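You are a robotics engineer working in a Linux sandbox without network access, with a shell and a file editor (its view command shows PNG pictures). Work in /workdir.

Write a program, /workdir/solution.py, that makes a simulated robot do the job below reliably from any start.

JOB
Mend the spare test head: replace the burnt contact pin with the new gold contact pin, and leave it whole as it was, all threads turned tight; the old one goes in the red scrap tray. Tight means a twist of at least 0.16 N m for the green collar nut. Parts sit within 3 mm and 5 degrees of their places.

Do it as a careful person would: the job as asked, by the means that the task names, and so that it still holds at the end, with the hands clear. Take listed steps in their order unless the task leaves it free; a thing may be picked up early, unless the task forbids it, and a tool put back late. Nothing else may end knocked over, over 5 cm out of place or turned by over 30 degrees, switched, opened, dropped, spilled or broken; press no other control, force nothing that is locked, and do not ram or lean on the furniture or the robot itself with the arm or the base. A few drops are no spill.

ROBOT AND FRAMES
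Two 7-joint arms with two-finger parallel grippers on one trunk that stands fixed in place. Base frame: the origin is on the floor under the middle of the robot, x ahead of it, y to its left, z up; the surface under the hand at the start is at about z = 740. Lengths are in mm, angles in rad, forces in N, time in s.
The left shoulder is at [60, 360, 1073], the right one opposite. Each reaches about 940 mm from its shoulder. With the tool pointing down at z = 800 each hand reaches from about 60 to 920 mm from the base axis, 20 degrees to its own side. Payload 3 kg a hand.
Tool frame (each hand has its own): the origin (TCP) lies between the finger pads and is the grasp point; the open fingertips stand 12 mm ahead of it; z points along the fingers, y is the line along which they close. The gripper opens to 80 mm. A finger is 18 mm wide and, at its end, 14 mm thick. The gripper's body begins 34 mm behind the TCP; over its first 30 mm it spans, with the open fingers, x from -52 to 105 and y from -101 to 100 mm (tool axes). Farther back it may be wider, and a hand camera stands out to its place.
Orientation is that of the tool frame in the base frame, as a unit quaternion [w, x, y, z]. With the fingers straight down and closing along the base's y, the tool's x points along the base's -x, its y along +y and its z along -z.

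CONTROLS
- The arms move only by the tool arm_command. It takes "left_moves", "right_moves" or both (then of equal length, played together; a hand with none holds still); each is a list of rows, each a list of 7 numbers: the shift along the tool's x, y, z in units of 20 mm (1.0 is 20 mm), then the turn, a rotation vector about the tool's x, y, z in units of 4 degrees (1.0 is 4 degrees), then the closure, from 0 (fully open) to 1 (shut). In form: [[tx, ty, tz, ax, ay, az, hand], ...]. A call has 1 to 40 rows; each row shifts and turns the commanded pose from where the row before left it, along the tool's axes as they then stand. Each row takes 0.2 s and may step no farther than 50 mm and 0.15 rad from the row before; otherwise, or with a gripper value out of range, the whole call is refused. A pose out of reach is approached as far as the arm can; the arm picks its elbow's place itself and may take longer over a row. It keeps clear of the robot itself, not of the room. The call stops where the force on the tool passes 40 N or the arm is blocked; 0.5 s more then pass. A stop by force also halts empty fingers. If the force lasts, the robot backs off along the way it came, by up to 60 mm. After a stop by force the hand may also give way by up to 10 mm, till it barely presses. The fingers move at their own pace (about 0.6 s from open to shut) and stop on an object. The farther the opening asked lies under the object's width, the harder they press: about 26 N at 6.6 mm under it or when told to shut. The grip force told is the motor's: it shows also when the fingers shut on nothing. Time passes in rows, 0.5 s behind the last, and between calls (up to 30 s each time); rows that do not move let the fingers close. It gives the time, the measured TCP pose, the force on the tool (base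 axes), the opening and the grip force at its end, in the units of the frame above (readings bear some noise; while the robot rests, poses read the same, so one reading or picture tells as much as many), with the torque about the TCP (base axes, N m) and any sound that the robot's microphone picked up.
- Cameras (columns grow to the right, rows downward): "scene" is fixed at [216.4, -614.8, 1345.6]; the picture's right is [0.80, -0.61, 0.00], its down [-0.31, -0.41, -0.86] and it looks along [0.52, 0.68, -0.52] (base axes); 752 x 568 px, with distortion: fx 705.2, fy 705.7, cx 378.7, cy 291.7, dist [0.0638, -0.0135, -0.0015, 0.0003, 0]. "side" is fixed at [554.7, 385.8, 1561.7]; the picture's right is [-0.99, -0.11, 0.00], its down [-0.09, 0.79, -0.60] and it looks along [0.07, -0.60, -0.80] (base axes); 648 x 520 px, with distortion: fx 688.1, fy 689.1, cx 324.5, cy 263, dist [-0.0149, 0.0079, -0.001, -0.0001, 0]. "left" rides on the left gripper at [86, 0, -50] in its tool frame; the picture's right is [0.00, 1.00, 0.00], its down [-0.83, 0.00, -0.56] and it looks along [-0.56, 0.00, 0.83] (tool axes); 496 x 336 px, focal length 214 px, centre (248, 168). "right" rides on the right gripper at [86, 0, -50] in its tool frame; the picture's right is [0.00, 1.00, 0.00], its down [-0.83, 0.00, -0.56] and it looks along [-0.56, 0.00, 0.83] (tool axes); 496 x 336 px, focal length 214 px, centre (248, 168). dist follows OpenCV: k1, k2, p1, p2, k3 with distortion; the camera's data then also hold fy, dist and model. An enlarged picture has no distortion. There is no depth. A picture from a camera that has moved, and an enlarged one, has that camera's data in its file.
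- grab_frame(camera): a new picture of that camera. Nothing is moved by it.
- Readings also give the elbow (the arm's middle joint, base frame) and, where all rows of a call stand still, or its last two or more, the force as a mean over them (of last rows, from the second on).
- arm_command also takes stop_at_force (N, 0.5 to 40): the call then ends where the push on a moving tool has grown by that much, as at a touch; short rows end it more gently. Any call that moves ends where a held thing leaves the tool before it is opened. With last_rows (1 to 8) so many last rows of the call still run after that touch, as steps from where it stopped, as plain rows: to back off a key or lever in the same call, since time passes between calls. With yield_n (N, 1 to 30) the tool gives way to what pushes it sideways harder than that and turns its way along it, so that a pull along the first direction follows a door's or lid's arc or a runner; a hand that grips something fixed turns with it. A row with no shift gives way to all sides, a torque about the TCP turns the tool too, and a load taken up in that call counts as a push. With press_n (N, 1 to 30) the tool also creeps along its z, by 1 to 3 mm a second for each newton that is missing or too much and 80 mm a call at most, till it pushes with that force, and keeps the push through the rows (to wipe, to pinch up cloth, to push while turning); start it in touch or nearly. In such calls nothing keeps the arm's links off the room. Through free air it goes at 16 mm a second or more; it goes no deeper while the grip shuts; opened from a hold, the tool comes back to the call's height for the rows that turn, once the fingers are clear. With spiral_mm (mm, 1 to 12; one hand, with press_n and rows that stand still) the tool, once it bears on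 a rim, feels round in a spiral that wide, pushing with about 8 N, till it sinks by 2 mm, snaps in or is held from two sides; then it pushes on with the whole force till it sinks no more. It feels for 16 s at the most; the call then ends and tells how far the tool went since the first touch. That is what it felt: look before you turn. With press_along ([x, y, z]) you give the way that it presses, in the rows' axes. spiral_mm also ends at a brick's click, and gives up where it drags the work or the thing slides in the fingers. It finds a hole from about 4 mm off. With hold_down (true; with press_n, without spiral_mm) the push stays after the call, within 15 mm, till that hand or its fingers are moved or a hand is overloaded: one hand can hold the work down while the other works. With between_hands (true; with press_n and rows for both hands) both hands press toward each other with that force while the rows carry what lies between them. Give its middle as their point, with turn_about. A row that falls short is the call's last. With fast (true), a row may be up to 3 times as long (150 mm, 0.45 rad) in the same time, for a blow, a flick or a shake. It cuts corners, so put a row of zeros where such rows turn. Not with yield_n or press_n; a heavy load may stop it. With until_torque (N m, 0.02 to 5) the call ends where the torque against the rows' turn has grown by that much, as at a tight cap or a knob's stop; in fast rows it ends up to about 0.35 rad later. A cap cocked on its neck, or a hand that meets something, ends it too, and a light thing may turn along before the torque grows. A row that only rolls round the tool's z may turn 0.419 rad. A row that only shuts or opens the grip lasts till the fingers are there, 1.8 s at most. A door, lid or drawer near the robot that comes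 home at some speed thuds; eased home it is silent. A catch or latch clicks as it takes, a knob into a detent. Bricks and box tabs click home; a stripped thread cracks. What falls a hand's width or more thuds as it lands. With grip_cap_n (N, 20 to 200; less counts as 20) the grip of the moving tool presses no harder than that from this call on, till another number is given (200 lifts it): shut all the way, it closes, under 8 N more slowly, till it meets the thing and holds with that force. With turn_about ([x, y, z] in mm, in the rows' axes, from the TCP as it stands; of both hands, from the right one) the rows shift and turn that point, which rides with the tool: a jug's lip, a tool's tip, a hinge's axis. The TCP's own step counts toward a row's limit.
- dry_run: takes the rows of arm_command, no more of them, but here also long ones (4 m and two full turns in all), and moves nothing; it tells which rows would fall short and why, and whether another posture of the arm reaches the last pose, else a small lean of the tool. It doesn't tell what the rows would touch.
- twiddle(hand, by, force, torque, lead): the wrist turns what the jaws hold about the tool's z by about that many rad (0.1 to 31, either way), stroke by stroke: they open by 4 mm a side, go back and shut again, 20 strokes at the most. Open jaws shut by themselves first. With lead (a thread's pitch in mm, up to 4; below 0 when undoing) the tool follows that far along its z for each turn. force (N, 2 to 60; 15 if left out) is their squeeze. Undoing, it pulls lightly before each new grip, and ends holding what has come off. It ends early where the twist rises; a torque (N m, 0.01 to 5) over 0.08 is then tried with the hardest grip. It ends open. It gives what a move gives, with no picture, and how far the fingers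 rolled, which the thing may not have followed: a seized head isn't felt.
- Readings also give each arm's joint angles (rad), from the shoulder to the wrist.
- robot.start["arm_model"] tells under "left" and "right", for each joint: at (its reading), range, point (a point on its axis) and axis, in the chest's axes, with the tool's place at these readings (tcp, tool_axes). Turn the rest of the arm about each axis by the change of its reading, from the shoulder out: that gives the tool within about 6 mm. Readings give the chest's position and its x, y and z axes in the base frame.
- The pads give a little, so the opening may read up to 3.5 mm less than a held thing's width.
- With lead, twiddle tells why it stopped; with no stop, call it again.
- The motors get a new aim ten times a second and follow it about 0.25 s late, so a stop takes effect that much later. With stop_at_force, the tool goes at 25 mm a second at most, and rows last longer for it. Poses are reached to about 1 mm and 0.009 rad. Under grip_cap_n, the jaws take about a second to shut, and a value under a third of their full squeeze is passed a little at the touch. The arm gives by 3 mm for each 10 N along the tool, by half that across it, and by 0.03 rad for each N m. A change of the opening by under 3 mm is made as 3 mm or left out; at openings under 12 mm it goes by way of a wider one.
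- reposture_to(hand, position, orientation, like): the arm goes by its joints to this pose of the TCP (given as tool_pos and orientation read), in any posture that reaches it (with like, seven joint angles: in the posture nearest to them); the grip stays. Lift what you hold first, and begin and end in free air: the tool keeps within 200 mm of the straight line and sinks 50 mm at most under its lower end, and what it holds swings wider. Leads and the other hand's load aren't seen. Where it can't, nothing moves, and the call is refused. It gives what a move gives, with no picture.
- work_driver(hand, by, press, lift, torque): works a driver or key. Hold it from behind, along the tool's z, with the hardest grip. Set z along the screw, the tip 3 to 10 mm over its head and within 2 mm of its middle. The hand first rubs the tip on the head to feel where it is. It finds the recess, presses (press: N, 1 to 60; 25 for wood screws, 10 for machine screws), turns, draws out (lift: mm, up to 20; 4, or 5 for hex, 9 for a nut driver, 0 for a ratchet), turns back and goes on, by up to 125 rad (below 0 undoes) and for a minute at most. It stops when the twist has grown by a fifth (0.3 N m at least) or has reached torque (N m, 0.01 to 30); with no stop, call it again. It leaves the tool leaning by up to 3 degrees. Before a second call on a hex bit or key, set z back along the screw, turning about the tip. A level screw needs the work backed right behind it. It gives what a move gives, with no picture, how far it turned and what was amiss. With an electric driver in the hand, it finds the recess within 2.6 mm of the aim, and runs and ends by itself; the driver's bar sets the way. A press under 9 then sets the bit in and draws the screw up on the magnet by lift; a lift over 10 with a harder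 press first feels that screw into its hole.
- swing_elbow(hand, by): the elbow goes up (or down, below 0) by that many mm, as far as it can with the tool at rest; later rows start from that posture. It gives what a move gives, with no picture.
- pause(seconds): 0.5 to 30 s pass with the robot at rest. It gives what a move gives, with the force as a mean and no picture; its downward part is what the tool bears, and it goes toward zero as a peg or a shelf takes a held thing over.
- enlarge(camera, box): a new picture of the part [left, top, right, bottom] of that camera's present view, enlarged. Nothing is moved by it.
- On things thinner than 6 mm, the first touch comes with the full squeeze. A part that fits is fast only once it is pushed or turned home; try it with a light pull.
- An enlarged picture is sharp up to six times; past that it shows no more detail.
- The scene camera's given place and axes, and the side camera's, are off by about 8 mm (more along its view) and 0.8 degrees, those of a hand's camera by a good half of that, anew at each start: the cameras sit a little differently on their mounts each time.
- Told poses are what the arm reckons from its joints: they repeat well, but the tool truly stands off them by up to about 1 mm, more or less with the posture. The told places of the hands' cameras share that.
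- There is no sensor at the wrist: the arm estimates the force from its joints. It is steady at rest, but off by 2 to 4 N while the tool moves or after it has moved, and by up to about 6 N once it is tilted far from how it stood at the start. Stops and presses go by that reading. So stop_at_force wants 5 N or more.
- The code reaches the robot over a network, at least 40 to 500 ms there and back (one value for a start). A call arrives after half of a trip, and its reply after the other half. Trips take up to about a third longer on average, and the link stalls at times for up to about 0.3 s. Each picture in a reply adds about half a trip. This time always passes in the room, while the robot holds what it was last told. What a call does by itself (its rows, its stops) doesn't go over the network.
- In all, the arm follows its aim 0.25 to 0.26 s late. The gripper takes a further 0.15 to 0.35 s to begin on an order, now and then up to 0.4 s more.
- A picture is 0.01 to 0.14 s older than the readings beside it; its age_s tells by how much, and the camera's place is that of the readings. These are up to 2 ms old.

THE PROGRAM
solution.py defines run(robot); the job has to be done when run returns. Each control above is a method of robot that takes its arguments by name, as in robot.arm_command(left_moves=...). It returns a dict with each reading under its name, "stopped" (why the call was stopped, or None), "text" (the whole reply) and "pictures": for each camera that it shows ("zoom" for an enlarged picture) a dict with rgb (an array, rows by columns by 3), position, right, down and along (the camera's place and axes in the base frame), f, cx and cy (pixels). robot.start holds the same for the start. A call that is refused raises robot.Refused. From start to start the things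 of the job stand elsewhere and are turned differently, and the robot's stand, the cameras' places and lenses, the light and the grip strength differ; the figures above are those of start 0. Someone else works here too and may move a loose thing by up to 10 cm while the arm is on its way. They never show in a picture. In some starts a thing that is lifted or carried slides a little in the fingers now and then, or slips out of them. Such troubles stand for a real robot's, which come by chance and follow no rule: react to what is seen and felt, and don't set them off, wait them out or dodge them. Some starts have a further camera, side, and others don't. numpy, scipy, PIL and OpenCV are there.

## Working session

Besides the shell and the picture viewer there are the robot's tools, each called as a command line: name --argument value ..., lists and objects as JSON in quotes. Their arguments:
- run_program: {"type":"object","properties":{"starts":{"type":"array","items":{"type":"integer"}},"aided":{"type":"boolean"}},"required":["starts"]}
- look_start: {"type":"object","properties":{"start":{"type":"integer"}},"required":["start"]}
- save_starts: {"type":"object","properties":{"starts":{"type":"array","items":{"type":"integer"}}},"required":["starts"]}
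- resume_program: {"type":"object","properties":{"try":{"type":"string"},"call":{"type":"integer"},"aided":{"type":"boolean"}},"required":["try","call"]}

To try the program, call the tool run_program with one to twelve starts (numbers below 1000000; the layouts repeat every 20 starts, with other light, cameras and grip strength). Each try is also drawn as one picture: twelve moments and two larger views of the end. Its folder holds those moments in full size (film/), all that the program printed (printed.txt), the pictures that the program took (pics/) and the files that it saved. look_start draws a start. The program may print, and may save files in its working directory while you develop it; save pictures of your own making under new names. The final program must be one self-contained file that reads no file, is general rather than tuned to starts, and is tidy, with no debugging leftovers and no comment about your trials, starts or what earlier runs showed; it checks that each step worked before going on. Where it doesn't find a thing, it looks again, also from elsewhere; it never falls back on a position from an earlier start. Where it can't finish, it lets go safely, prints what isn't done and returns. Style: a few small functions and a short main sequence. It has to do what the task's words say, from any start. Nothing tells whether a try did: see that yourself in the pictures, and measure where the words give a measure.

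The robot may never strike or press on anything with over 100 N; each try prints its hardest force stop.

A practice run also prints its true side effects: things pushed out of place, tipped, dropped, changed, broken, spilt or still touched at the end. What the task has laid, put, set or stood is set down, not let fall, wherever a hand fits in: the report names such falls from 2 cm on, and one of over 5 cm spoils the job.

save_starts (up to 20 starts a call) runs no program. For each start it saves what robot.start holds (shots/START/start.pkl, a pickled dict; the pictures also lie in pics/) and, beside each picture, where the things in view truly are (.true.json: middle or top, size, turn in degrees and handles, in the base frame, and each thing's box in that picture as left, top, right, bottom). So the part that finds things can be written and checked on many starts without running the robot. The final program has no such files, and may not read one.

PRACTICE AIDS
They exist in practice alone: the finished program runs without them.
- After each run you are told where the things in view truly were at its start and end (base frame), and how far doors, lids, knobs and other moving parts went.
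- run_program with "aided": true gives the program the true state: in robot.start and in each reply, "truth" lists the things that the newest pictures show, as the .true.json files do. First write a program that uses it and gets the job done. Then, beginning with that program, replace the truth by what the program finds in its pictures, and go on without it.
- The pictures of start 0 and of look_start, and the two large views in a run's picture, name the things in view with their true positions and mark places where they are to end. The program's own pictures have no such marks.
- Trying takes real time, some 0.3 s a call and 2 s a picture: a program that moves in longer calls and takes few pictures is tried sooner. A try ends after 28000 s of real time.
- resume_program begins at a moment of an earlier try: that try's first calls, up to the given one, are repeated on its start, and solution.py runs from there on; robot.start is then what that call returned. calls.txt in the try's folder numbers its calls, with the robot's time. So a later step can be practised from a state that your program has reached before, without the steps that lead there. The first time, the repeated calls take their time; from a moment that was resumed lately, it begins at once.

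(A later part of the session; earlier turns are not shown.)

```bash
cd /workdir && cat dev/core.py
```

```text
"""Mend the test head: strip it, scrap the burnt pin, fit the gold pin and build the head up again.

Lengths are in mm, angles in rad. A tool pose is [x, y, z, yaw, lean]: with both angles zero the
fingers point down and close along y; a lean tips them about that line, away from the hand camera.
"""
from functools import cache
from itertools import islice, product

import cv2
import numpy as np
from scipy.ndimage import binary_closing, distance_transform_edt, maximum_filter1d
from scipy.optimize import least_squares
from scipy.spatial.transform import Rotation

UP = np.array([0., 0., 1.])
TABLE, TRAY_FLOOR, TRAY_RIM = 740, 744, 764
PLATE, BLOCK, NECK, PALM_ON_PIN = 750, 775, 802, 813.5
CLEARANCE, CARRY, VANTAGE = 13, 890, 1000
LEAD, THREAD_DEPTH, TWIST = 1.5, 5, 0.3
MATCH = 0.38
CELL = 4
YAWS = np.radians(np.arange(-60, 241, 30))
STANDING, LYING, OVERTURNED = np.radians([0]), np.radians([55, -55, 90, -90]), np.radians([105, -105])

# Colours: bounds on log red/green, log green/blue and log brightness, against those of the table.
BARE = (-.06, -.07, -.8), (.08, .07, .4)
RED = (.35, -9, -9), (9, 9, 9)
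GREEN = (-9, -.2, -9), (-.25, 9, 9)
GOLD = (-.1, .07, -9), (.25, 9, 9)
WHITE = (-.17, -.2, -.45), (-.06, -.04, 9)
STEEL = (-.17, -.2, -9), (-.04, -.04, 9)
SOOT = (-.2, -.4, -9), (.3, -.05, -.5)
BROWN = (.03, .03, 0), (.35, .4, 9)

# Profiles of the turned parts: (height, radius) from the foot up, the head's from its neck.
PIN = [(.3, 3), (1.15, 3.9), (14, 3.9), (14, 5.9), (32, 5.9), (34.5, 2.5), (55.3, 2.5), (58.8, 1)]
INSULATOR = [(0, 6.3), (.4, 9.5), (23.9, 9.5), (25, 8.5), (25, 2.9)]
SLEEVE = [(0, 9.9), (.25, 14.35), (2.3, 14.4), (3, 12.55), (27.4, 12.55), (29, 11), (29, 4.4)]
NUT = [(0, 15.3), (.7, 19.8), (17, 19.65), (17, 13.2)]
HEAD = [(-7.3, 19.8), (9, 19.65), (9, 12.9), (9, 12.55), (27.4, 12.55), (29, 11), (29, 4.4),
        (29, 2.5), (41.3, 2.5), (44.8, 1)]


class Mishap(Exception):
    """A step did not work and can be tried again."""


class Unfinished(Exception):
    """The job cannot go on."""


def turn(vector):
    return Rotation.from_rotvec(vector).as_matrix()


def tool_axes(yaw, lean):
    return turn(yaw * UP) @ turn([0, np.pi - lean, 0])


def wrap(angle, middle=0):
    return middle + (angle - middle + np.pi) % (2 * np.pi) - np.pi


def apart(a, b):
    return np.linalg.norm(a[..., :2] - b[..., :2], axis=-1)


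def lattice(*ticks):
    return np.stack(np.meshgrid(*ticks, indexing='ij'), -1).reshape(-1, len(ticks))


def square(reach, step):
    ticks = np.arange(-reach, reach + .01, step)
    return lattice(ticks, ticks, [0])


def raised(pose, by):
    return pose + [0, 0, by, 0, 0]


def above(pose):
    """The pose at a height where the hand and its load pass over the head."""
    return raised(pose, max(0, CARRY + 40 * abs(pose[4]) - pose[2]))


class Part:
    """A turned part. Its point lies on its axis, where the fingers take it.

    seat is the height of its foot over the neck; pitches, the tilts at which it can be put down.
    """

    def __init__(self, name, colour, profile, grip=0, seat=0, pitches=STANDING):
        self.name, self.colour, self.pitches = name, colour, pitches
        self.profile = np.array(profile) - [grip, 0]
        self.width = 2 * np.interp(-8, *self.profile.T)
        self.seat = (seat + grip) * UP
        self.point, self.axis, self.threaded, self.lost = np.zeros(3), UP, False, False
        self.failed_grasps = []

    def shape(self, axis):
        """What shows of the profile: an upright pin has its tail in a hole."""
        return self.profile[3 if self.pitches is LYING and axis[2] > .9 else 0:]

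    def depth(self, rise):
        """How far it reaches below its point when its axis has that upward component."""
        return (self.profile @ [-rise, np.sqrt(max(0, 1 - rise ** 2))]).max()

    def cover(self, points):
        """The height of its top for those points that are over it or nearly so."""
        reach = max(self.depth(self.axis[0]), self.depth(self.axis[1])) + 6
        return (apart(points, self.point) < reach) * (self.point[2] + self.depth(-self.axis[2]))


# ---------------------------------------------------------------- seeing

class View:
    """A hand camera's picture. mount is the shift and turn of that camera from its told place."""

    def __init__(self, picture, mount, table_tint):
        self.picture, self.mount = picture, mount
        self.told = np.column_stack([picture[key] for key in ('right', 'down', 'along')])
        self.tone = cv2.GaussianBlur(np.log(picture['rgb'].astype('f4') + 12), (0, 0), 1)
        self.tint = self.tone @ [[1, 0, 0], [-1, 1, 1], [0, -1, 0]] - table_tint

    @property
    def eye(self):
        return self.picture['position'] + self.told @ self.mount[:3]

    def project(self, points):
        seen = (points - self.eye) @ (self.told @ turn(self.mount[3:]))
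        centre = [self.picture['cx'] - .5, self.picture['cy'] - .5]
        return seen[..., :2] / np.maximum(seen[..., 2:], 1) * self.picture['f'] + centre

    def scale(self, points):
        return self.picture['f'] / ((points - self.eye) @ self.told[:, 2])

    def normals(self, points, tangents):
        along = self.project(points + .01 * tangents) - self.project(points) + 1e-12
        return along[:, ::-1] * [1, -1] / np.linalg.norm(along, axis=1, keepdims=True)

    def mask(self, colour):
        return ((self.tint > colour[0]) & (self.tint < colour[1])).all(2).astype('f4')

    def edges(self, blur):
        """Each pixel's edge direction as a doubled angle, of length 1 where the edge is clear."""
        smooth = cv2.GaussianBlur(self.tone, (0, 0), blur)
        dy, dx = np.array(np.gradient(smooth, axis=(0, 1))) * np.hypot(blur, 1)
        xx, yy, xy = (dx * dx).sum(2), (dy * dy).sum(2), (dx * dy).sum(2)
        return (np.dstack([xx - yy, 2 * xy]) / (xx + yy + .001)[..., None]).astype('f4')


def sample(image, pixels):
    return cv2.remap(image, pixels.astype('f4'), None, cv2.INTER_LINEAR)


def outline(profile, point, axis, eye, gap):
    """Points and tangents of a turned part's rims and flanks as the eye sees them; which are on its contour."""
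    height = (eye - point) @ axis
    outward = eye - point - height * axis
    distance = np.linalg.norm(outward)
    rows = [(r * np.cos(a), r * np.sin(a), z, -np.sin(a), np.cos(a), 0) for z, r in profile
            for a in np.linspace(0, 2 * np.pi, int(6.3 * r / gap) + 1, endpoint=False)]
    for (z0, r0), (z1, r1) in zip(profile, profile[1:]):
        if z1 - z0 > 3 and r0 < distance:
            x, y = r0 / distance, np.sqrt(1 - (r0 / distance) ** 2)
            for z, side in product(np.arange(z0 + gap / 2, z1, gap), (-1, 1)):
                r = np.interp(z, (z0, z1), (r0, r1))
                rows.append((r * x, r * y * side, z, 0, 0, 1))
    points, tangents = np.hsplit(np.array(rows), 2)
    sight = ([distance, 0, height] - points) / np.hypot(distance, height)
    x, y, z = (points + np.outer(np.geomspace(.3, 70, 40), [1, -1])[..., None, None] * sight).T
    seen, contour = (np.hypot(x, y) > np.interp(z, *profile.T, left=0, right=0) - .05).all(2).T
    axes = np.array([outward / distance, np.cross(axis, outward) / distance, axis])
    return point + points[seen] @ axes, tangents[seen] @ axes, contour[seen]


def search(views, part, poses, shifts=np.zeros((1, 3)), step=.5):
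    """Distinct matches (score, point, axis) of the shifted poses to edges and colour, the best first."""
    points, axes = map(np.array, zip(*poses))
    scores = np.ones((len(poses), len(shifts)))
    for view in views:
        edges = view.edges(max(.5, .5 * step * view.scale(points[0])))
        coloured = view.mask(part.colour)
        if part.colour != GREEN:
            edges[cv2.dilate(view.mask(GREEN), np.ones((7, 7))) > 0] = 0
        for score, point, axis in zip(scores, points, axes):
            rim, tangents, contour = outline(part.shape(axis), point, axis, view.eye, min(2, 2 * step))
            inner = rim - .3 * np.cross(axis, np.cross(rim - point, axis))
            x, y = view.normals(rim, tangents).T
            along = sample(edges, view.project(rim + shifts[:, None])) * np.c_[x * x - y * y, 2 * x * y]
            tinted = sample(coloured, view.project(inner + shifts[:, None]))
            agreement = np.average(along.sum(2), 1, np.where(contour, 1, min(1, part.width / 20) ** 2))
            score *= (agreement.clip(0) * np.minimum(1, 3 * tinted.mean(1))) ** (1 / len(views))
    points = points[:, None] + shifts
    while True:
        best = np.unravel_index(scores.argmax(), scores.shape)
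        yield scores[best], points[best], axes[best[0]]
        scores[(apart(points, points[best]) < 15) & (axes @ axes[best[0]] > .8)[:, None]] = 0


def match(*arguments):
    return next(search(*arguments))


def trace(view, points, tangents, reach):
    """The strongest edge within reach across each outline point: pixels, normals in mm, weights."""
    pixels, normals = view.project(points), view.normals(points, tangents)
    scale, steps = view.scale(points)[:, None], np.linspace(-reach, reach, 21)
    line = sample(view.tone, pixels[:, None] + (steps * scale)[..., None] * normals[:, None])
    slope = np.linalg.norm(line[:, 2:] - line[:, :-2], axis=2) / (reach / 5)
    peak = slope.max(1)
    crest = np.maximum(slope - .7 * peak[:, None], 1e-9)
    offset = (crest @ steps[1:-1] / crest.sum(1))[:, None]
    clear = (peak > slope[:, [0, -1]].max(1)) & line.all((1, 2))
    weights = clear * peak ** 2 / (peak ** 2 + .015) * np.sqrt(20 / len(points))
    return pixels + normals * offset * scale, normals / scale, weights


def refine(views, profile, point, axis, shift, tilt=0, remount=0, starts=None):
    """Fit a part's point and axis, and the camera's mount, to the edges in these views.

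    shift, tilt and remount tell how far each may be off; starts, where the part shows in each view.
    """
    spread = np.r_[shift, [tilt] * 3, remount * np.array([6, 6, 12, .01, .01, .01])]
    mount, first_mount = views[0].mount, views[0].mount.copy()

    def place(guess):
        change = guess * spread
        mount[:] = first_mount + change[6:]
        return point + change[:3], turn(change[3:6])

    def misfit(guess):
        centre, turned = place(guess)
        terms = [guess]
        for view, rim, pixels, normals, weights in traces:
            gap = ((view.project(centre + rim @ turned.T) - pixels) * normals).sum(1) / .15
            terms.append(weights * gap / (1 + gap ** 2 / 4) ** .25)
        return np.concatenate(terms)

    best = np.zeros(12)
    for reach in 2, 1.5, 1, .6, .6:
        centre, turned = place(best)
        traces = []
        for view, start in zip(views, starts or [centre] * len(views)):
            rim, tangents, _ = outline(profile, start, turned @ axis, view.eye, 1)
            traces.append((view, (rim - start) @ turned, *trace(view, rim, tangents, reach)))
        best, starts = least_squares(misfit, best, method='lm').x, None
    centre, turned = place(best)
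    return centre, turned @ axis


# ---------------------------------------------------------------- moving

class Hand:
    """One arm with its gripper and camera."""

    def __init__(self, robot, side):
        self.robot, self.side, self.sign = robot, side, {'left': 1, 'right': -1}[side]
        self.shoulder = np.array([60, 360 * self.sign, 1073.])
        self.mount, self.table_tint, self.closure = np.zeros(6), 0, 0.
        self.load = self.hold = self.neck = None
        self.note(robot.start)
        self.first = View(robot.start['pictures'][side], self.mount, 0), self.pose[:3], self.axes

    def note(self, reply):
        """Take over a reply's readings and tell why the call stopped, if it did."""
        position, orientation, joints, self.opening = (
            reply[f'{self.side}_{key}'] for key in ('tool_pos', 'orientation', 'joint angles', 'width'))
        self.axes = axes = Rotation.from_quat(np.roll(orientation, -1)).as_matrix()
        yaw = wrap(np.arctan2(-axes[0, 1], axes[1, 1]), self.sign * (joints[6] - .4))
        self.pose = np.r_[position, yaw, np.arctan2(-axes[2, 0], -axes[2, 2])]
        stopped = reply.get('stopped') or ''
        if self.load and ('left the tool' in stopped or self.opening < self.load.width / 2):
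            part, self.load = self.load, None
            part.point, part.lost = self.pose[:3], True
            raise Mishap(f'the {part.name} slipped out of the fingers')
        return stopped

    def rows(self, stops, step, swing):
        """Rows from the measured pose through these poses, at most step mm and swing rad each."""
        rows, pose, axes = [], self.pose, self.axes
        for stop in stops:
            way = stop - pose
            count = max(np.linalg.norm(way[:3]) / step, np.linalg.norm(way[3:]) / swing)
            for goal in np.linspace(pose, stop, int(count) + 2)[1:]:
                goal_axes = tool_axes(*goal[3:])
                twist = Rotation.from_matrix(axes.T @ goal_axes).as_rotvec(degrees=True)
                rows.append(np.r_[(goal - pose)[:3] @ axes / 20, twist / 4, self.closure].tolist())
                pose, axes = goal, goal_axes
        return rows

    def command(self, rows, still=1, **options):
        rows = rows + [[0] * 6 + [self.closure]] * still
        for first in range(0, len(rows), 40):
            reply = self.robot.arm_command(**{f'{self.side}_moves': rows[first:first + 40]}, **options)
            if stopped := self.note(reply):
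                return stopped
        return ''

    def reaches(self, *poses):
        stops = [stop for pose in poses for stop in (above(pose), pose, above(pose))][:-1]
        reply = self.robot.dry_run(**{f'{self.side}_moves': self.rows(stops, 200, .7)})
        return 'fall short' not in reply['text']

    def move(self, *stops, step=40):
        if self.command(self.rows(stops, step, .135)):
            raise Mishap(f'the {self.side} hand was stopped on its way')

    def feel(self, pose, heights):
        """Go down through these heights over the pose, ever slower, until a touch."""
        for height in [height for height in heights if height < self.pose[2] - pose[2]]:
            step = np.clip(height / 6, 1.3, 5)
            if self.command(self.rows([raised(pose, height)], step, .02), stop_at_force=6):
                break
        return self.pose[2] - pose[2]

    def jaws(self, opening):
        self.closure = float(1 - opening / 80)
        self.command([])

    def twiddle(self, by, **options):
        reply = self.robot.twiddle(hand=self.side, by=by, lead=float(LEAD * np.sign(by)), **options)
        stopped = self.note(reply)
        self.closure = 1. if 'still held' in stopped else max(0., 1 - self.opening / 80)
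        return stopped

    def let_go(self):
        width, self.load = self.load.width, None
        self.jaws(width + 16)

    def rise(self):
        if above(self.pose)[2] > self.pose[2] + 10:
            self.move(above(self.pose), step=8)
< truncated lines 335-481 >
...t, part.axis = refine([view], part.shape(axis), point, axis, [2, 2, 0])
    return not part.lost


def scan(hand, part, poses, shifts, yaw):
    """The best matches among these poses, each scored and placed anew with a second view from aside."""
    stand = np.minimum(poses[0][0] - [30, 0, 0], hand.neck + [120, 999, 999])
    hand.hover(stand, VANTAGE, yaw)
    first = hand.look(poses[0][0], 100)
    aside = hand.pose[:3] + [0, 130 * (1 if hand.pose[1] < 0 else -1), 0]
    for score, point, axis in islice(search([first], part, poses, shifts, 2), 5):
        if score > .9 * MATCH:
            hand.hover(aside, VANTAGE)
            yield triangulate(part, [first, hand.look(point + 15 * UP, 55)], point, axis)


def triangulate(part, views, point, axis):
    """Follow a match in the first view along its ray: the score, point and axis that both views give."""
    ray = (views[0].eye - point) / (views[0].eye - point)[2]
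    shifts = (np.arange(-6, 40)[:, None, None] * ray + square(2, 1)).reshape(-1, 3)
    poses = [(point, turn(angle * UP) @ axis) for angle in (-.2, -.1, 0, .1, .2)]
    score, point, axis = match(views, part, poses, shifts, 1)
    point, axis = refine(views, part.shape(axis), point, axis, [1, 1, 1], .1)
    return score, point, np.sign(axis[2]) * UP if abs(axis[2]) > .99 else axis


def likelihood(bench, part, point, axis):
    """Nothing for a pose inside the head or in the air, less than one for the place of another part."""
    foot, radius = point[2] - part.depth(axis[2]), apart(point, bench.hand.neck)
    if radius < 12 or (radius < 25 and foot < BLOCK - 4) or (radius > 45 and foot > TRAY_RIM):
        return 0
    return .75 if any(apart(point, other.point) < 15 for other in bench.others(part)) else 1


def seek(bench, part):
    """Search the head, then the table patch by patch outward, for the part in any attitude.

    The longer the search lasts, the fainter the match it will settle for.
    """
    hand, near, best = bench.hand, part.point, 0
    axes = [UP, -UP] + [turn(angle * UP)[0] for angle in np.arange(0, 6.2, np.pi / 12)]
    patches = sorted(near * [1, 1, 0] + square(390, 130), key=lambda patch: apart(patch, near))
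    patches = [patch for patch in patches if (abs(patch - hand.neck)[:2] < [300, 450]).all()]
    for count, (yaw, patch) in enumerate(product((0, -1.2 * hand.sign), [None] + patches)):
        if patch is None:
            poses, shifts = [(hand.neck + part.seat, UP)], lattice([-2, 0, 2], [-2, 0, 2], range(-6, 40, 2))
        else:
            poses = [(patch + (TABLE + 3 + part.depth(axis[2])) * UP, axis) for axis in axes]
            shifts = square(70, 2)
        for score, point, axis in scan(hand, part, poses, shifts, yaw):
            score *= 1 if patch is None else likelihood(bench, part, point, axis)
            if score > best:
                best, part.point, part.axis = score, point, axis
        if best > max(MATCH, .6 - .02 * count):
            return
    raise Unfinished(f'the {part.name} was not found')


def find(bench, part):
    """Bring the part's pose and the chart around it up to date, with the nearer hand above it."""
    for _ in range(3):
        if part.lost:
            seek(bench, part)
        hand = bench.hand_for(part.point)
        hand.hover(part.point - [30, 0, 0], CARRY + 15)
        if confirm(hand, part):
            return bench.survey()
    raise Mishap(f'the {part.name} does not show clearly')


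# ---------------------------------------------------------------- handling

def holding_pose(hold, target, yaw, pitch):
    """The tool pose that has the held part's point on the target and its axis pitched from upright."""
    offset, axis = hold
    lean = wrap(np.arctan2(-axis[0], -axis[2]) - pitch)
    return np.r_[target - tool_axes(yaw, lean) @ offset, yaw, lean]


def hold_of(part, position, axes):
    """The part's point and axis in the frame of a tool."""
    return (part.point - position) @ axes, part.axis @ axes


def placings(bench, part, hold, spot, pitches):
    """The least strained ways to put the part, held so, on the spot: each with strain, pose and pitch."""
    ways = [(holding_pose(hold, spot + part.depth(np.cos(pitch)) * UP, yaw, pitch), pitch)
            for yaw, pitch in product(-bench.hand.sign * YAWS, pitches)]
    ways = [(bench.strain(part, pose), pose, pitch) for pose, pitch in ways if abs(pose[4]) < 1.4]
    return sorted(ways, key=lambda way: way[0])[:6]


def plan(bench, part, spot, pitches):
    """The least strained grasp, among those that have not failed, that gets the part to the spot."""
    hand, yaws, options = bench.hand, -bench.hand.sign * YAWS, []
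    if abs(part.axis[2]) < 1:
        yaws = wrap(np.arctan2(part.axis[1], part.axis[0]) + np.array([0, np.pi]), -1.6 * hand.sign)
    for yaw, lean in product(yaws, np.radians([0] if part.threaded else range(-45, 31, 15))):
        lowest = part.point[2] - part.depth(part.axis[2]) + 12 * np.cos(lean) + 9 * abs(np.sin(lean)) + 2
        grasp = np.r_[part.point[:2], max(part.point[2], lowest, part.threaded * PALM_ON_PIN), yaw, lean]
        cost = bench.strain(part, grasp) + 4 * sum(abs(grasp - old)[3:].max() < .2 for old in part.failed_grasps)
        hold = hold_of(part, grasp[:3], tool_axes(yaw, lean))
        options += [(cost + way[0], grasp, way[1]) for way in placings(bench, part, hold, spot, pitches)]
    for _, grasp, end in sorted(options, key=lambda option: option[0])[:100]:
        if hand.reaches(grasp, end):
            return grasp
    raise Unfinished(f'the {part.name} is out of reach')


def straddle(hand, part, grasp):
    """Bring the open fingers down on both sides of the part, checking on the way that it is still there."""
    hand.move(above(grasp))
    hand.closure = float(1 - (part.width + 16) / 80)
    hand.move(raised(grasp, 50), step=20)
    point, axis = part.point, part.axis
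    if not confirm(hand, part) or axis @ part.axis < 0:
        raise Mishap(f'the {part.name} has moved')
    if hand.feel(grasp + np.r_[part.point - point, 0, 0], (30, 8, 0)) > 3:
        part.failed_grasps.append(grasp)
        raise Mishap(f'the fingers did not get around the {part.name}')


def unscrew(hand, nut):
    """Turn the nut off its thread and bring the fingers lower around it."""
    if not any('come off' in hand.twiddle(-31, force=25, torque=1) for _ in range(4)):
        raise Mishap('the nut did not come off its thread')
    nut.threaded, nut.point = False, np.r_[hand.pose[:2], NECK + nut.seat[2]]
    hand.jaws(nut.width + 16)
    hand.feel(np.r_[nut.point, hand.pose[3], 0], (0,))


def pick(hand, part, grasp):
    straddle(hand, part, grasp)
    if part.threaded:
        unscrew(hand, part)
    hand.hold = hold_of(part, hand.pose[:3], hand.axes)
    hand.jaws(0)
    if not -4 < hand.opening - part.width < 2.5:
        part.failed_grasps.append(grasp)
        hand.jaws(part.width + 16)
        raise Mishap(f'the {part.name} is not in the fingers')
    hand.load = part


def carry(bench, goal):
    """Take the held part over the goal, low enough that it would not fall far from the fingers."""
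    hand, part = bench.hand, bench.hand.load
    count = max(apart(goal, hand.pose) / 10, np.linalg.norm((goal - hand.pose)[3:]) / .13)
    stops, heights = np.linspace(hand.pose, goal, int(count) + 2), []
    size = np.hypot(*part.profile.T).max()
    for pose in stops:
        axes = tool_axes(*pose[3:])
        point, axis = hand.hold @ axes.T
        underside = point + square(size, size / 3) - part.depth(axis[2]) * UP
        points = np.r_[gripper_hull(part.width)[0] @ axes.T, underside]
        ground = bench.ground(part, pose[:3] + points).clip(TRAY_RIM)
        heights.append(min((ground - points[:, 2]).max() + CLEARANCE, above(pose)[2]))
    heights = maximum_filter1d(heights, 3)
    stops[:, 2] = np.minimum(np.maximum.accumulate(heights), np.maximum.accumulate(heights[::-1])[::-1])
    hand.move(*stops, step=11)


def inspect(hand):
    """Measure how the part sits in the fingers, in which it may have slid."""
    part = hand.load
    point, axis = hand.pose[:3] + hand.axes @ hand.hold[0], hand.axes @ hand.hold[1]
    view = hand.look(point - 8 * axis, 34)
    shifts = lattice([0], np.arange(-1.5, 1.6, .5), np.arange(-4, 15, .5)) @ hand.axes.T
    start = match([view], part, [(point, axis)], shifts)[1]
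    point, axis = refine([view], part.profile, point, axis, [1, 1, 2], .03, starts=[start])
    return (point - hand.pose[:3]) @ hand.axes, axis @ hand.axes


def lower(bench, where, pitches):
    """Set the held part down on the spot that where gives, feeling for the hole if it catches on the head."""
    hand, part = bench.hand, bench.hand.load
    spot = where(bench, part)
    ways = (way for way in placings(bench, part, hand.hold, spot, pitches) if hand.reaches(way[1]))
    _, pose, pitch = next(ways, (None, None, None))
    if pose is None:
        raise Mishap(f'the place for the {part.name} is out of reach')
    carry(bench, pose)
    hold = inspect(hand)
    pose = holding_pose(hold, spot + part.depth(np.cos(pitch)) * UP, pose[3], pitch)
    hand.move(raised(pose, hand.pose[2] - pose[2]))
    short = hand.feel(pose, (48, 38, 28, 18, 9, -3) if where is seat_spot else (12, -4))
    if short > 4 and where is seat_spot:
        hand.command([], still=3, press_n=8, spiral_mm=4, press_along=(-hold[1]).tolist())
        short = hand.feel(np.r_[hand.pose[:2], pose[2:]], (-3,))
    if short > 7:
        hand.hover(spot, CARRY)
        bench.survey()
        raise Mishap(f'the {part.name} stopped {short:.0f} mm short')
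    part.axis = turn(pose[3] * UP)[:, 0] * np.sign(pitch) if pitch else UP
    part.point = np.r_[(hand.pose[:3] + hand.axes @ hold[0])[:2], spot[2] + part.depth(part.axis[2])]
    hand.let_go()
    hand.rise()


def seat_spot(bench, part):
    return bench.hand.neck + part.seat - part.depth(1) * UP


def free_spot(bench, _):
    """A clear place on the table, close in front of the head."""
    cost = apart(bench.cells, bench.hand.neck + [-50, -15, 0]) + 50 * (52 - bench.room(BARE)).clip(0)
    return bench.cells.reshape(-1, 3)[cost.argmin()] + TABLE * UP


def tray_spot(bench, _):
    """The middle of the scrap tray; it is looked for anew where the chart does not show it whole."""
    for offset in (-60, -200), (-120, 0), (-150, -300), (-60, 200):
        room = bench.room(RED)
        if room.max() > 42:
            return bench.cells[room > room.max() - 5].mean(0) + TRAY_FLOOR * UP
        bench.hand.hover(bench.hand.neck + np.r_[offset, 0], VANTAGE)
        bench.survey()
    raise Unfinished('the red scrap tray was not found')


def bring(bench, part, where, pitches, arrived):
    """Take the part to the spot that where gives, as often as it takes for a look to show it arrived.

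    A part that stands on its head is first laid on its side; one that will not go is set aside and taken anew.
    """
    for _ in range(12):
        try:
            if not bench.hand.load:
                find(bench, part)
                if arrived():
                    return
                upended = part.axis[2] < -.7 and pitches is STANDING
                routes = [(free_spot, OVERTURNED) if upended else (where, pitches)] * 2
                pick(bench.hand, part, plan(bench, part, routes[0][0](bench, part), routes[0][1]))
            if routes:
                lower(bench, *routes.pop())
            else:
                lower(bench, free_spot, part.pitches)
                part.lost = True
        except Mishap as mishap:
            print(f'Trying again: {mishap}.')
    raise Unfinished(f'the {part.name} did not get to its place')


def take_off(bench, part):
    bring(bench, part, free_spot, STANDING, lambda: apart(part.point, bench.hand.neck) > 50)


def scrap(bench, pin):
    def in_tray():
        return pin.point[2] < TRAY_RIM and bench.room(RED)[bench.index(pin.point)] > 10

    bring(bench, pin, tray_spot, LYING, in_tray)


def fit(bench, part):
    def seated():
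        return np.linalg.norm(part.point - bench.hand.neck - part.seat) < 3 and part.axis[2] == 1

    bring(bench, part, seat_spot, STANDING, seated)


def tighten(bench, nut):
    """Turn the nut down until it holds the twist, and see that it has gone all the way."""
    for twist in TWIST, TWIST, .8 * TWIST:
        fit(bench, nut)
        hand, nut.threaded = bench.hand, True
        try:
            straddle(hand, nut, np.r_[nut.point[:2], PALM_ON_PIN + THREAD_DEPTH, 0, 0])
            hand.jaws(0)
            hand.feel(hand.pose, (-3,))
            tight = any('torque asked' in hand.twiddle(25, force=20, torque=twist) for _ in range(3))
            hand.jaws(nut.width + 20)
            hand.hover(hand.neck - [30, 0, 0], CARRY)
            nut.point = hand.neck + nut.seat - THREAD_DEPTH * UP
            if tight and confirm(hand, nut) and apart(nut.point, hand.neck) < 1:
                return
        except Mishap as mishap:
            print(f'Trying again: {mishap}.')
        take_off(bench, nut)
    raise Unfinished('the nut did not turn tight')


def withdraw(bench):
    """Set down what is still held and take the hand away."""
    hand = bench.hand
    for _ in range(3):
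        try:
            if hand.load:
                lower(bench, free_spot, hand.load.pitches)
            return hand.rest()
        except (Mishap, hand.robot.Refused) as mishap:
            print(f'The hand is not yet clear: {mishap}.')


def locate(bench, head):
    """Find the head with each hand, and with it its parts; then look for the gold pin."""
    *fitted, gold_pin = bench.parts
    for hand in bench.hands:
        bench.use(hand)
        calibrate(bench, head)
        for part in fitted:
            part.point = hand.neck + part.seat - part.threaded * THREAD_DEPTH * UP
        if hand.side == 'left':
            gold_pin.point = hand.neck + [0, 150, 0]
            seek(bench, gold_pin)


def run(robot):
    head = Part('test head', GREEN, HEAD)
    nut = Part('collar nut', GREEN, NUT, grip=15.5, seat=THREAD_DEPTH - 8)
    sleeve = Part('nose sleeve', STEEL, SLEEVE, grip=17.5)
    insulator = Part('insulator', WHITE, INSULATOR, grip=16)
    burnt_pin = Part('burnt pin', SOOT, PIN, grip=30, seat=-14, pitches=LYING)
    gold_pin = Part('gold pin', GOLD, PIN, grip=30, seat=-14, pitches=LYING)
    nut.threaded = True
    bench = Bench(robot, [nut, sleeve, insulator, burnt_pin, gold_pin])
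    steps = [(locate, head), (take_off, nut), (take_off, sleeve), (take_off, insulator), (scrap, burnt_pin),
             (fit, gold_pin), (fit, insulator), (fit, sleeve), (tighten, nut)]
    try:
        while steps:
            step, part = steps[0]
            step(bench, part)
            steps.pop(0)
        print('The test head is mended.')
    except (Unfinished, Mishap, robot.Refused) as reason:
        left = ', '.join(f"{step.__name__.replace('_', ' ')} the {part.name}" for step, part in steps)
        print(f'Stopped: {reason}. Not done: {left}.')
    withdraw(bench)
```

```bash
cd /workdir && cat dev/spy.py dev/mk.sh dev/drop.py dev/ed.py; ls runs | tail -20
```

```text
# ======================= dev harness (not part of the solution) =======================
import pickle, time, functools, traceback
np.set_printoptions(precision=1, suppress=True, linewidth=200)
LOG=[]; TRUTH={}; STATE={}; HOOKS={}
NAMES={'collar nut':('green collar nut',8.5),'nose sleeve':('steel nose sleeve',14.5),'insulator':('white pin insulator',12.5),'burnt pin':('burnt contact pin',29.5),'gold pin':('gold contact pin',29.5),'test head':('steel nose sleeve',14.5)}
class Spy:
    def __init__(s,r): s.r=r; s.start=r.start; s.Refused=r.Refused; s.t=0; s.eat(r.start); s.dry=0
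    def eat(s,rep):
        for t in rep.get('truth') or []:
            if 'centre' in t:
                old=TRUTH.get(t['name']); TRUTH[t['name']]=t; b=STATE.get('bench')
                held=b and b.hand.load and NAMES[b.hand.load.name][0]==t['name']
                if old and not held and np.linalg.norm(np.subtract(old['centre'],t['centre']))>6: print('      ** truth',t['name'],old['centre'],'->',t['centre'],'tilt',t['tilt'])
    def __getattr__(s,name):
        def call(**kw):
            rep=getattr(s.r,name)(**kw); s.eat(rep); s.t=rep.get('time_s',s.t)
            if name in('grab_frame','enlarge'):
                pic=list(rep['pictures'].values())[0]; b=STATE['bench']; h=b.hand
                LOG.append(dict(tag=STATE.get('tag',''),side=kw['camera'],pic=pic,truth=rep.get('truth'),pose=h.pose.copy(),axes=h.axes.copy(),mount=h.mount.copy(),tint=h.table_tint,neck=h.neck,load=h.load and h.load.name,hold=h.hold))
            elif name=='dry_run':
                s.dry+=1
                if 'short' in rep['text']: print('      dry',rep['text'][:110])
            elif name=='twiddle': print('      twiddle',kw['by'],'t',s.t,rep[kw['hand']+'_tool_pos'],'w',rep[kw['hand']+'_width'],'rolled',rep['text'].split('fingers rolled:')[-1].replace('\n',' ')[:150])
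            elif name=='arm_command':
                side='left' if 'left_moves' in kw else 'right'
                if rep['stopped'] or 'spiral_mm' in kw: print('      stop',s.t,'from',STATE['bench'].hand.pose[:3],'of',len(kw[side+'_moves']),rep[side+'_tool_pos'],'F',rep[side+'_wrist_force'],'w',rep[side+'_width'],str(rep['stopped'])[:90 if 'spiral_mm' not in kw else 200], rep['text'].split('chest axes')[1][70:].replace('\n',' ') if 'spiral_mm' in kw else '')
            return rep
        return call
def off(part,point=None,axis=None):
    n,h=NAMES[part.name]; t=TRUTH.get(n); point=part.point if point is None else point; axis=part.axis if axis is None else axis
    if point is None: return ''
    mid=point+(h+part.profile[0,0]-(PIN[0][0] if 'pin' in part.name else 0))*axis
    return 'mid %s tilt %.1f'%(mid,np.degrees(np.arccos(np.clip(axis[2],-1,1))))+(' | err %s true tilt %s'%(mid-t['centre'],t['tilt']) if t else '')
def spy(name,after=None):
    f=globals()[name]
    @functools.wraps(f)
    def g(*a,**k):
        part=next((x for x in a if isinstance(x,Part)),None) or STATE['bench'].hand.load
        old=STATE.get('tag',''); STATE['tag']=name+':'+(part.name if part else ''); STATE['scores']=[]
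        try: r=f(*a,**k)
        finally: STATE['tag']=old
        print('%6.1f #%d %s %s:'%(STATE['robot'].t,len(LOG),name,part.name if part else ''),after(r,part,*a) if after else '',flush=True)
        if name in HOOKS: HOOKS[name](part,*a)
        return r
    globals()[name]=g
_match=match
def match(*a,**k):
    r=_match(*a,**k); STATE.setdefault('scores',[]).append(round(float(r[0]),2)); return r
sc=lambda:str(STATE['scores'][-12:])
spy('find_head',lambda r,p,*a:f'{r} {sc()} tint {np.round(a[0].table_tint*100)}')
spy('calibrate',lambda r,p,b,*a:f'{b.hand.neck} {b.hand.mount[:3]} {np.degrees(b.hand.mount[3:])} {sc()} '+off(p,b.hand.neck))
spy('confirm',lambda r,p,*a:f'{r} {sc()} {off(p)}')
spy('triangulate',lambda r,p,*a:f'{r[0]:.2f} {off(p,r[1],r[2])}')
spy('seek',lambda r,p,*a:off(p))
spy('plan',lambda r,p,b,_,spot,*a:f'{b.hand.side} grasp {r[:3]} {np.degrees(r[3:])} spot {spot} dry {STATE["robot"].dry}')
spy('pick',lambda r,p,h,*a:f'w {h.opening} hold {h.hold[0]}')
spy('inspect',lambda r,p,h:f'{sc()} hold {r[0]} axis {np.degrees(r[1])} '+off(p,h.pose[:3]+h.axes@r[0],h.axes@r[1]))
spy('lower',lambda r,p,b,*a:f'{p.point} tool {np.degrees(b.hand.pose[3:])}')
spy('tighten')
spy('carry',lambda r,p,b,*a:f'{b.hand.pose[:3]} {np.degrees(b.hand.pose[3:])}')
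_Bench=Bench
class Bench(_Bench):
    def __init__(s,*a): super().__init__(*a); STATE['bench']=s
_run=run
def run(robot):
    STATE['robot']=Spy(robot)
    try: _run(STATE['robot'])
    finally:
        b=STATE['bench']; pickle.dump(dict(log=LOG,charts=b.charts,relief=b.relief),open('data.pkl','wb'))
#!/bin/sh
cd /workdir; cat dev/core.py dev/spy.py "$@" > solution.py; python -c "import ast;ast.parse(open('solution.py').read())"

# ======================= fault injection =======================
import os
SEED=int.from_bytes(os.urandom(3),'big'); RNG=np.random.default_rng(SEED); DONE={}; P_DROP=float(globals().get('P_DROP',.6))
def inject(part,hand,*a):
    key=(part.name,apart(hand.pose,hand.neck)<20)
    if key in DONE: return
    DONE[key]=1
    if RNG.random()>P_DROP: return
    far=hand.neck+[-140,-70,0] if key[1] else hand.neck
    if part.name=='burnt pin': far=hand.neck+[10,-220,0]
    f=RNG.random(); to=hand.pose.copy(); to[:2]+=f*(far-hand.pose[:3])[:2]
    if RNG.random()<.6: to[3]=-hand.sign*RNG.uniform(-.5,1.5); to[4]=RNG.uniform(-.7,.4); to[2]+=10
    hand.move(to); print('  DROP',part.name,'at',hand.pose[:3]-hand.neck*[1,1,0],np.degrees(hand.pose[3:]))
    hand.jaws(part.width+16); hand.jaws(0)
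HOOKS['pick']=inject
def truth_pose(bench,part):
    r=STATE['robot']; h=bench.hand; n,mid=NAMES[part.name]; r.grab_frame(camera='scene'); t=TRUTH[n]; c=np.array(t['centre'])
    h.hover(c-[30,0,0],950); v=h.look(c,45); t=TRUTH[n]; c=np.array(t['centre']); k=mid+part.profile[0,0]; tl=np.radians(t['tilt'])
    axes=[np.array([np.sin(tl)*np.cos(a),np.sin(tl)*np.sin(a),np.cos(tl)]) for a in np.arange(0,6.28,.1)] if 3<t['tilt']<177 else [UP*np.sign(np.cos(tl))]
    s,part.point,part.axis=search([v],part,[(c-k*a,a) for a in axes],square(2,.5))[0]; print('  truth pose',s,part.point,part.axis)
class GiveUp(Exception): pass
_scan=scan
def scan(hand,part,poses,shifts,yaw):
    STATE['scans']+=1
    if STATE['scans']>9: raise GiveUp
    old=STATE['tag']; STATE['tag']='scan:'+part.name; n=len(LOG)
    r=list(_scan(hand,part,poses,shifts,yaw)); LOG[n]['centre']=poses[0][0]; LOG[n]['head']=len(poses)==1; STATE['tag']=old
    return r
_seek=seek
def seek(bench,part):
    STATE['scans']=0
    try: _seek(bench,part)
    except GiveUp:
        print('  SEEK FAILED',part.name,TRUTH.get(NAMES[part.name][0])); truth_pose(bench,part)
import re
s=open('/workdir/dev/core.py').read()
def rep(a,b,n=1):
    global s
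    assert s.count(a)>=1,a
    if n==1: assert s.count(a)==1,(s.count(a),a)
    s=s.replace(a,b)
def repdef(name,new):
    global s
    i=s.index('\ndef %s('%name)+1
    j=re.search(r'\n\n\n|\n?\Z',s[i:]).start()+i
    s=s[:i]+new.strip('\n')+s[j:]
def save():
    import ast; ast.parse(s); open('/workdir/dev/core.py','w').write(s)
010_start0
011_start1
011_start10
011_start15
011_start3
012_start0
013_start0
014_start0
015_start2
015_start6
016_start2
016_start6
017_start2
017_start6
018_start0
018_start4
018_start5
018_start7
019_start8
019_start9
```

```bash
cd /workdir && sed -n 330,485p dev/core.py
```

```text
    def rise(self):
        if above(self.pose)[2] > self.pose[2] + 10:
            self.move(above(self.pose), step=8)

    def hover(self, point, height, yaw=0):
        """Stand over the point, or as near to that as the arm comes with ease."""
        self.rise()
        self.closure = 1. if self.load else 0.
        place = self.shoulder + (point - self.shoulder) * min(1, 770 / apart(point, self.shoulder))
        y = self.sign * max(self.sign * place[1], -200)
        self.move(np.array([max(place[0], 330), y, height, yaw, 0]))

    def rest(self):
        self.rise()
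        self.move(np.array([380, 480 * self.sign, 1050, 0, 0]))

    def look(self, point=None, half=40):
        """The camera's whole picture, or an enlarged one that reaches half mm around the point."""
        if point is None:
            picture = self.robot.grab_frame(camera=self.side)['pictures'][self.side]
        else:
            view, position, axes = self.first
            point = position + axes @ ((point - self.pose[:3]) @ self.axes)
            size = np.array(view.tone.shape[1::-1])
            span = size * np.clip(half * view.scale(point) / size[1], 1 / 12, 1 / 2)
            centre = np.clip(view.project(point), span, size - span)
            box = np.r_[centre - span, centre + span].astype(int).tolist()
            picture = self.robot.enlarge(camera=self.side, box=box)['pictures']['zoom']
        return View(picture, self.mount, self.table_tint)


@cache
def gripper_hull(opening):
    """Tool-frame points that fill the fingers, palm, bracket, camera and wrist; where each piece begins."""
    inner, outer = opening / 2, opening / 2 + 16
    boxes = [(-9, 9, inner, outer, -34, 12), (-9, 9, -outer, -inner, -34, 12),
             (-32, 32, -100, 100, -90, -34), (-52, -32, -35, 35, -90, -44),
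             (60, 102, -25, 25, -80, -52), (-55, 55, -55, 55, -260, -110)]
    pieces = [lattice(*(np.linspace(a, b, int(b - a) // 15 + 2) for a, b in np.reshape(box, (3, 2))))
              for box in boxes]
    return np.concatenate(pieces), np.cumsum([0] + [len(piece) for piece in pieces[:-1]])


class Bench:
    """The hands, one of them at work, the parts, and a chart of where bare table and red tray were seen."""

    def __init__(self, robot, parts):
        self.hands, self.parts = (Hand(robot, 'left'), Hand(robot, 'right')), parts
        self.hand, self.relief = self.hands[1], None
        self.cells = lattice(np.arange(100, 1200, CELL), np.arange(-700, 700, CELL), [0])
        self.cells = self.cells.reshape(1100 // CELL, -1, 3)
        self.charts = {colour: np.zeros(self.cells.shape[:2], bool) for colour in (BARE, RED)}

    def use(self, hand):
        if hand is not self.hand:
            self.hand.rest()
        self.hand = hand
        return hand

    def hand_for(self, point):
        return self.use(self.hands[0 if point[1] > self.hand.neck[1] + 40 else 1])

    def index(self, points):
        steps = np.round((points - self.cells[0, 0])[..., :2] / CELL).astype(int)
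        return tuple(np.clip(steps, 0, np.array(self.cells.shape[:2]) - 1).T)

    def survey(self):
        """Chart what the camera sees short of the fingers. What is wide counts as tall."""
        view = self.hand.look()
        for colour, height in (BARE, TABLE), (RED, TRAY_RIM - 6):
            pixels = view.project(self.cells + height * UP)
            seen = ((pixels > 2) & (pixels < np.array(view.tone.shape[1::-1]) * [.99, .63])).all(2)
            self.charts[colour][seen] = sample(cv2.blur(view.mask(colour), (3, 3)), pixels)[seen] > .5
        inside = CELL * distance_transform_edt(~(self.charts[BARE] | self.charts[RED]))
        height = np.minimum(1.7 * inside, 20) + 1.7 * np.maximum(inside - 30, 0)
        self.relief = np.where(self.charts[RED], TRAY_RIM, TABLE + height)

    def room(self, colour):
        """For each cell, how far that colour reaches all around it."""
        chart = self.charts[colour]
        return CELL * distance_transform_edt(binary_closing(chart, iterations=5) if colour == RED else chart)

    def others(self, part):
        return [other for other in self.parts if other is not part and not other.lost]

    def ground(self, part, points):
        """The height of whatever, but for that part, is under these points."""
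        radius = apart(points, self.hand.neck)
        head = np.interp(radius, [18, 20, 40, 44], [NECK, BLOCK, BLOCK, PLATE])
        fixed = np.where(radius < 75, head, self.relief[self.index(points)])
        return np.max([fixed] + [other.cover(points) for other in self.others(part)], axis=0)

    def strain(self, part, pose):
        """A pose's cost: for what the hand may touch, for a stretched arm and for a twisted wrist."""
        axes, (points, pieces) = tool_axes(*pose[3:]), gripper_hull(part.width + 16)
        points = pose[:3] + points @ axes.T
        touch = np.maximum.reduceat(self.ground(part, points) - points[:, 2], pieces).clip(0).sum()
        stretch = np.linalg.norm(pose[:3] - 207 * axes[:, 2] - self.hand.shoulder)
        return touch / 3 + max(0, stretch - 780) / 10 + .4 * abs(pose[3]) + abs(pose[4]) + 2 * pose[4] ** 2


# ---------------------------------------------------------------- finding

def find_head(hand, head):
    """Look over the table for green things, and take the nearest that has the head's outline."""
    for y in -40, -200, 120:
        hand.table_tint = 0
        hand.hover(np.array([520, y, 0]), VANTAGE)
        wide = hand.look()
        hand.table_tint = np.median(wide.tint[wide.mask(BROWN) > 0], axis=0)
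        spots = lattice(np.arange(350, 900, 4), np.arange(-400, 400, 4), [NECK + 5])
        green = cv2.blur(View(wide.picture, hand.mount, hand.table_tint).mask(GREEN), (3, 3))
        spots = spots[sample(green, wide.project(spots)[None])[0] > .6]
        while len(spots):
            spot = spots[0] * [1, 1, 0] + [15, 0, NECK]
            score, point, _ = match([hand.look(spot, 60)], head, [(spot, UP)], square(30, 1.5), 1.5)
            if score > .7 * MATCH:
                return point
            spots = spots[apart(spots, spot) > 30]
    raise Unfinished('the test head was not found')


def calibrate(bench, head):
    """Work out the camera's mounting error and the head's place from views all around the head."""
    hand = bench.hand
    for _ in range(2):
        hand.neck, views = find_head(hand, head), []
        for back, height, yaw in (60, 950, 0), (30, 900, -.8), (20, 880, 0), (20, 890, 1.4), (40, 920, .5):
            hand.hover(hand.neck - [back, 0, 0], height, -hand.sign * yaw)
            views.append(hand.look(hand.neck + 15 * UP, 52))
        for reach in 28, 8, 4:
            starts = [match([view], head, [(hand.neck, UP)], square(reach, 1), 1)[1] for view in views]
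            hand.neck, _ = refine(views, head.profile, hand.neck, UP, [20, 20, 0], remount=1, starts=starts)
        if all(match([view], head, [(hand.neck, UP)])[0] > MATCH for view in views):
            hand.hover(hand.neck + [-150, 120 * hand.sign, 0], VANTAGE)
            return bench.survey()
        hand.mount[:] = 0
    raise Unfinished('the views of the test head do not agree')


def confirm(hand, part):
    """Whether a close look shows the part about where it is thought to be; its pose is brought up to date."""
    middle = part.point + part.profile[[0, -1], 0].mean() * part.axis
    view, poses = hand.look(middle), [(part.point, part.axis)]
    if abs(part.axis[2]) < .5:
        poses.append((2 * middle - part.point, -part.axis))
    score, point, axis = match([view], part, poses, square(3, .5))
    part.lost = score < MATCH
    if not part.lost:
        part.point, part.axis = refine([view], part.shape(axis), point, axis, [2, 2, 0])
    return not part.lost


def scan(hand, part, poses, shifts, yaw):
    """The best matches among these poses, each scored and placed anew with a second view from aside."""
```

```bash
cd /workdir && sh dev/mk.sh && nproc && free -g | head -2
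```

```text
2
               total        used        free      shared  buff/cache   available
Mem:               3           0           3           0           0           3
```

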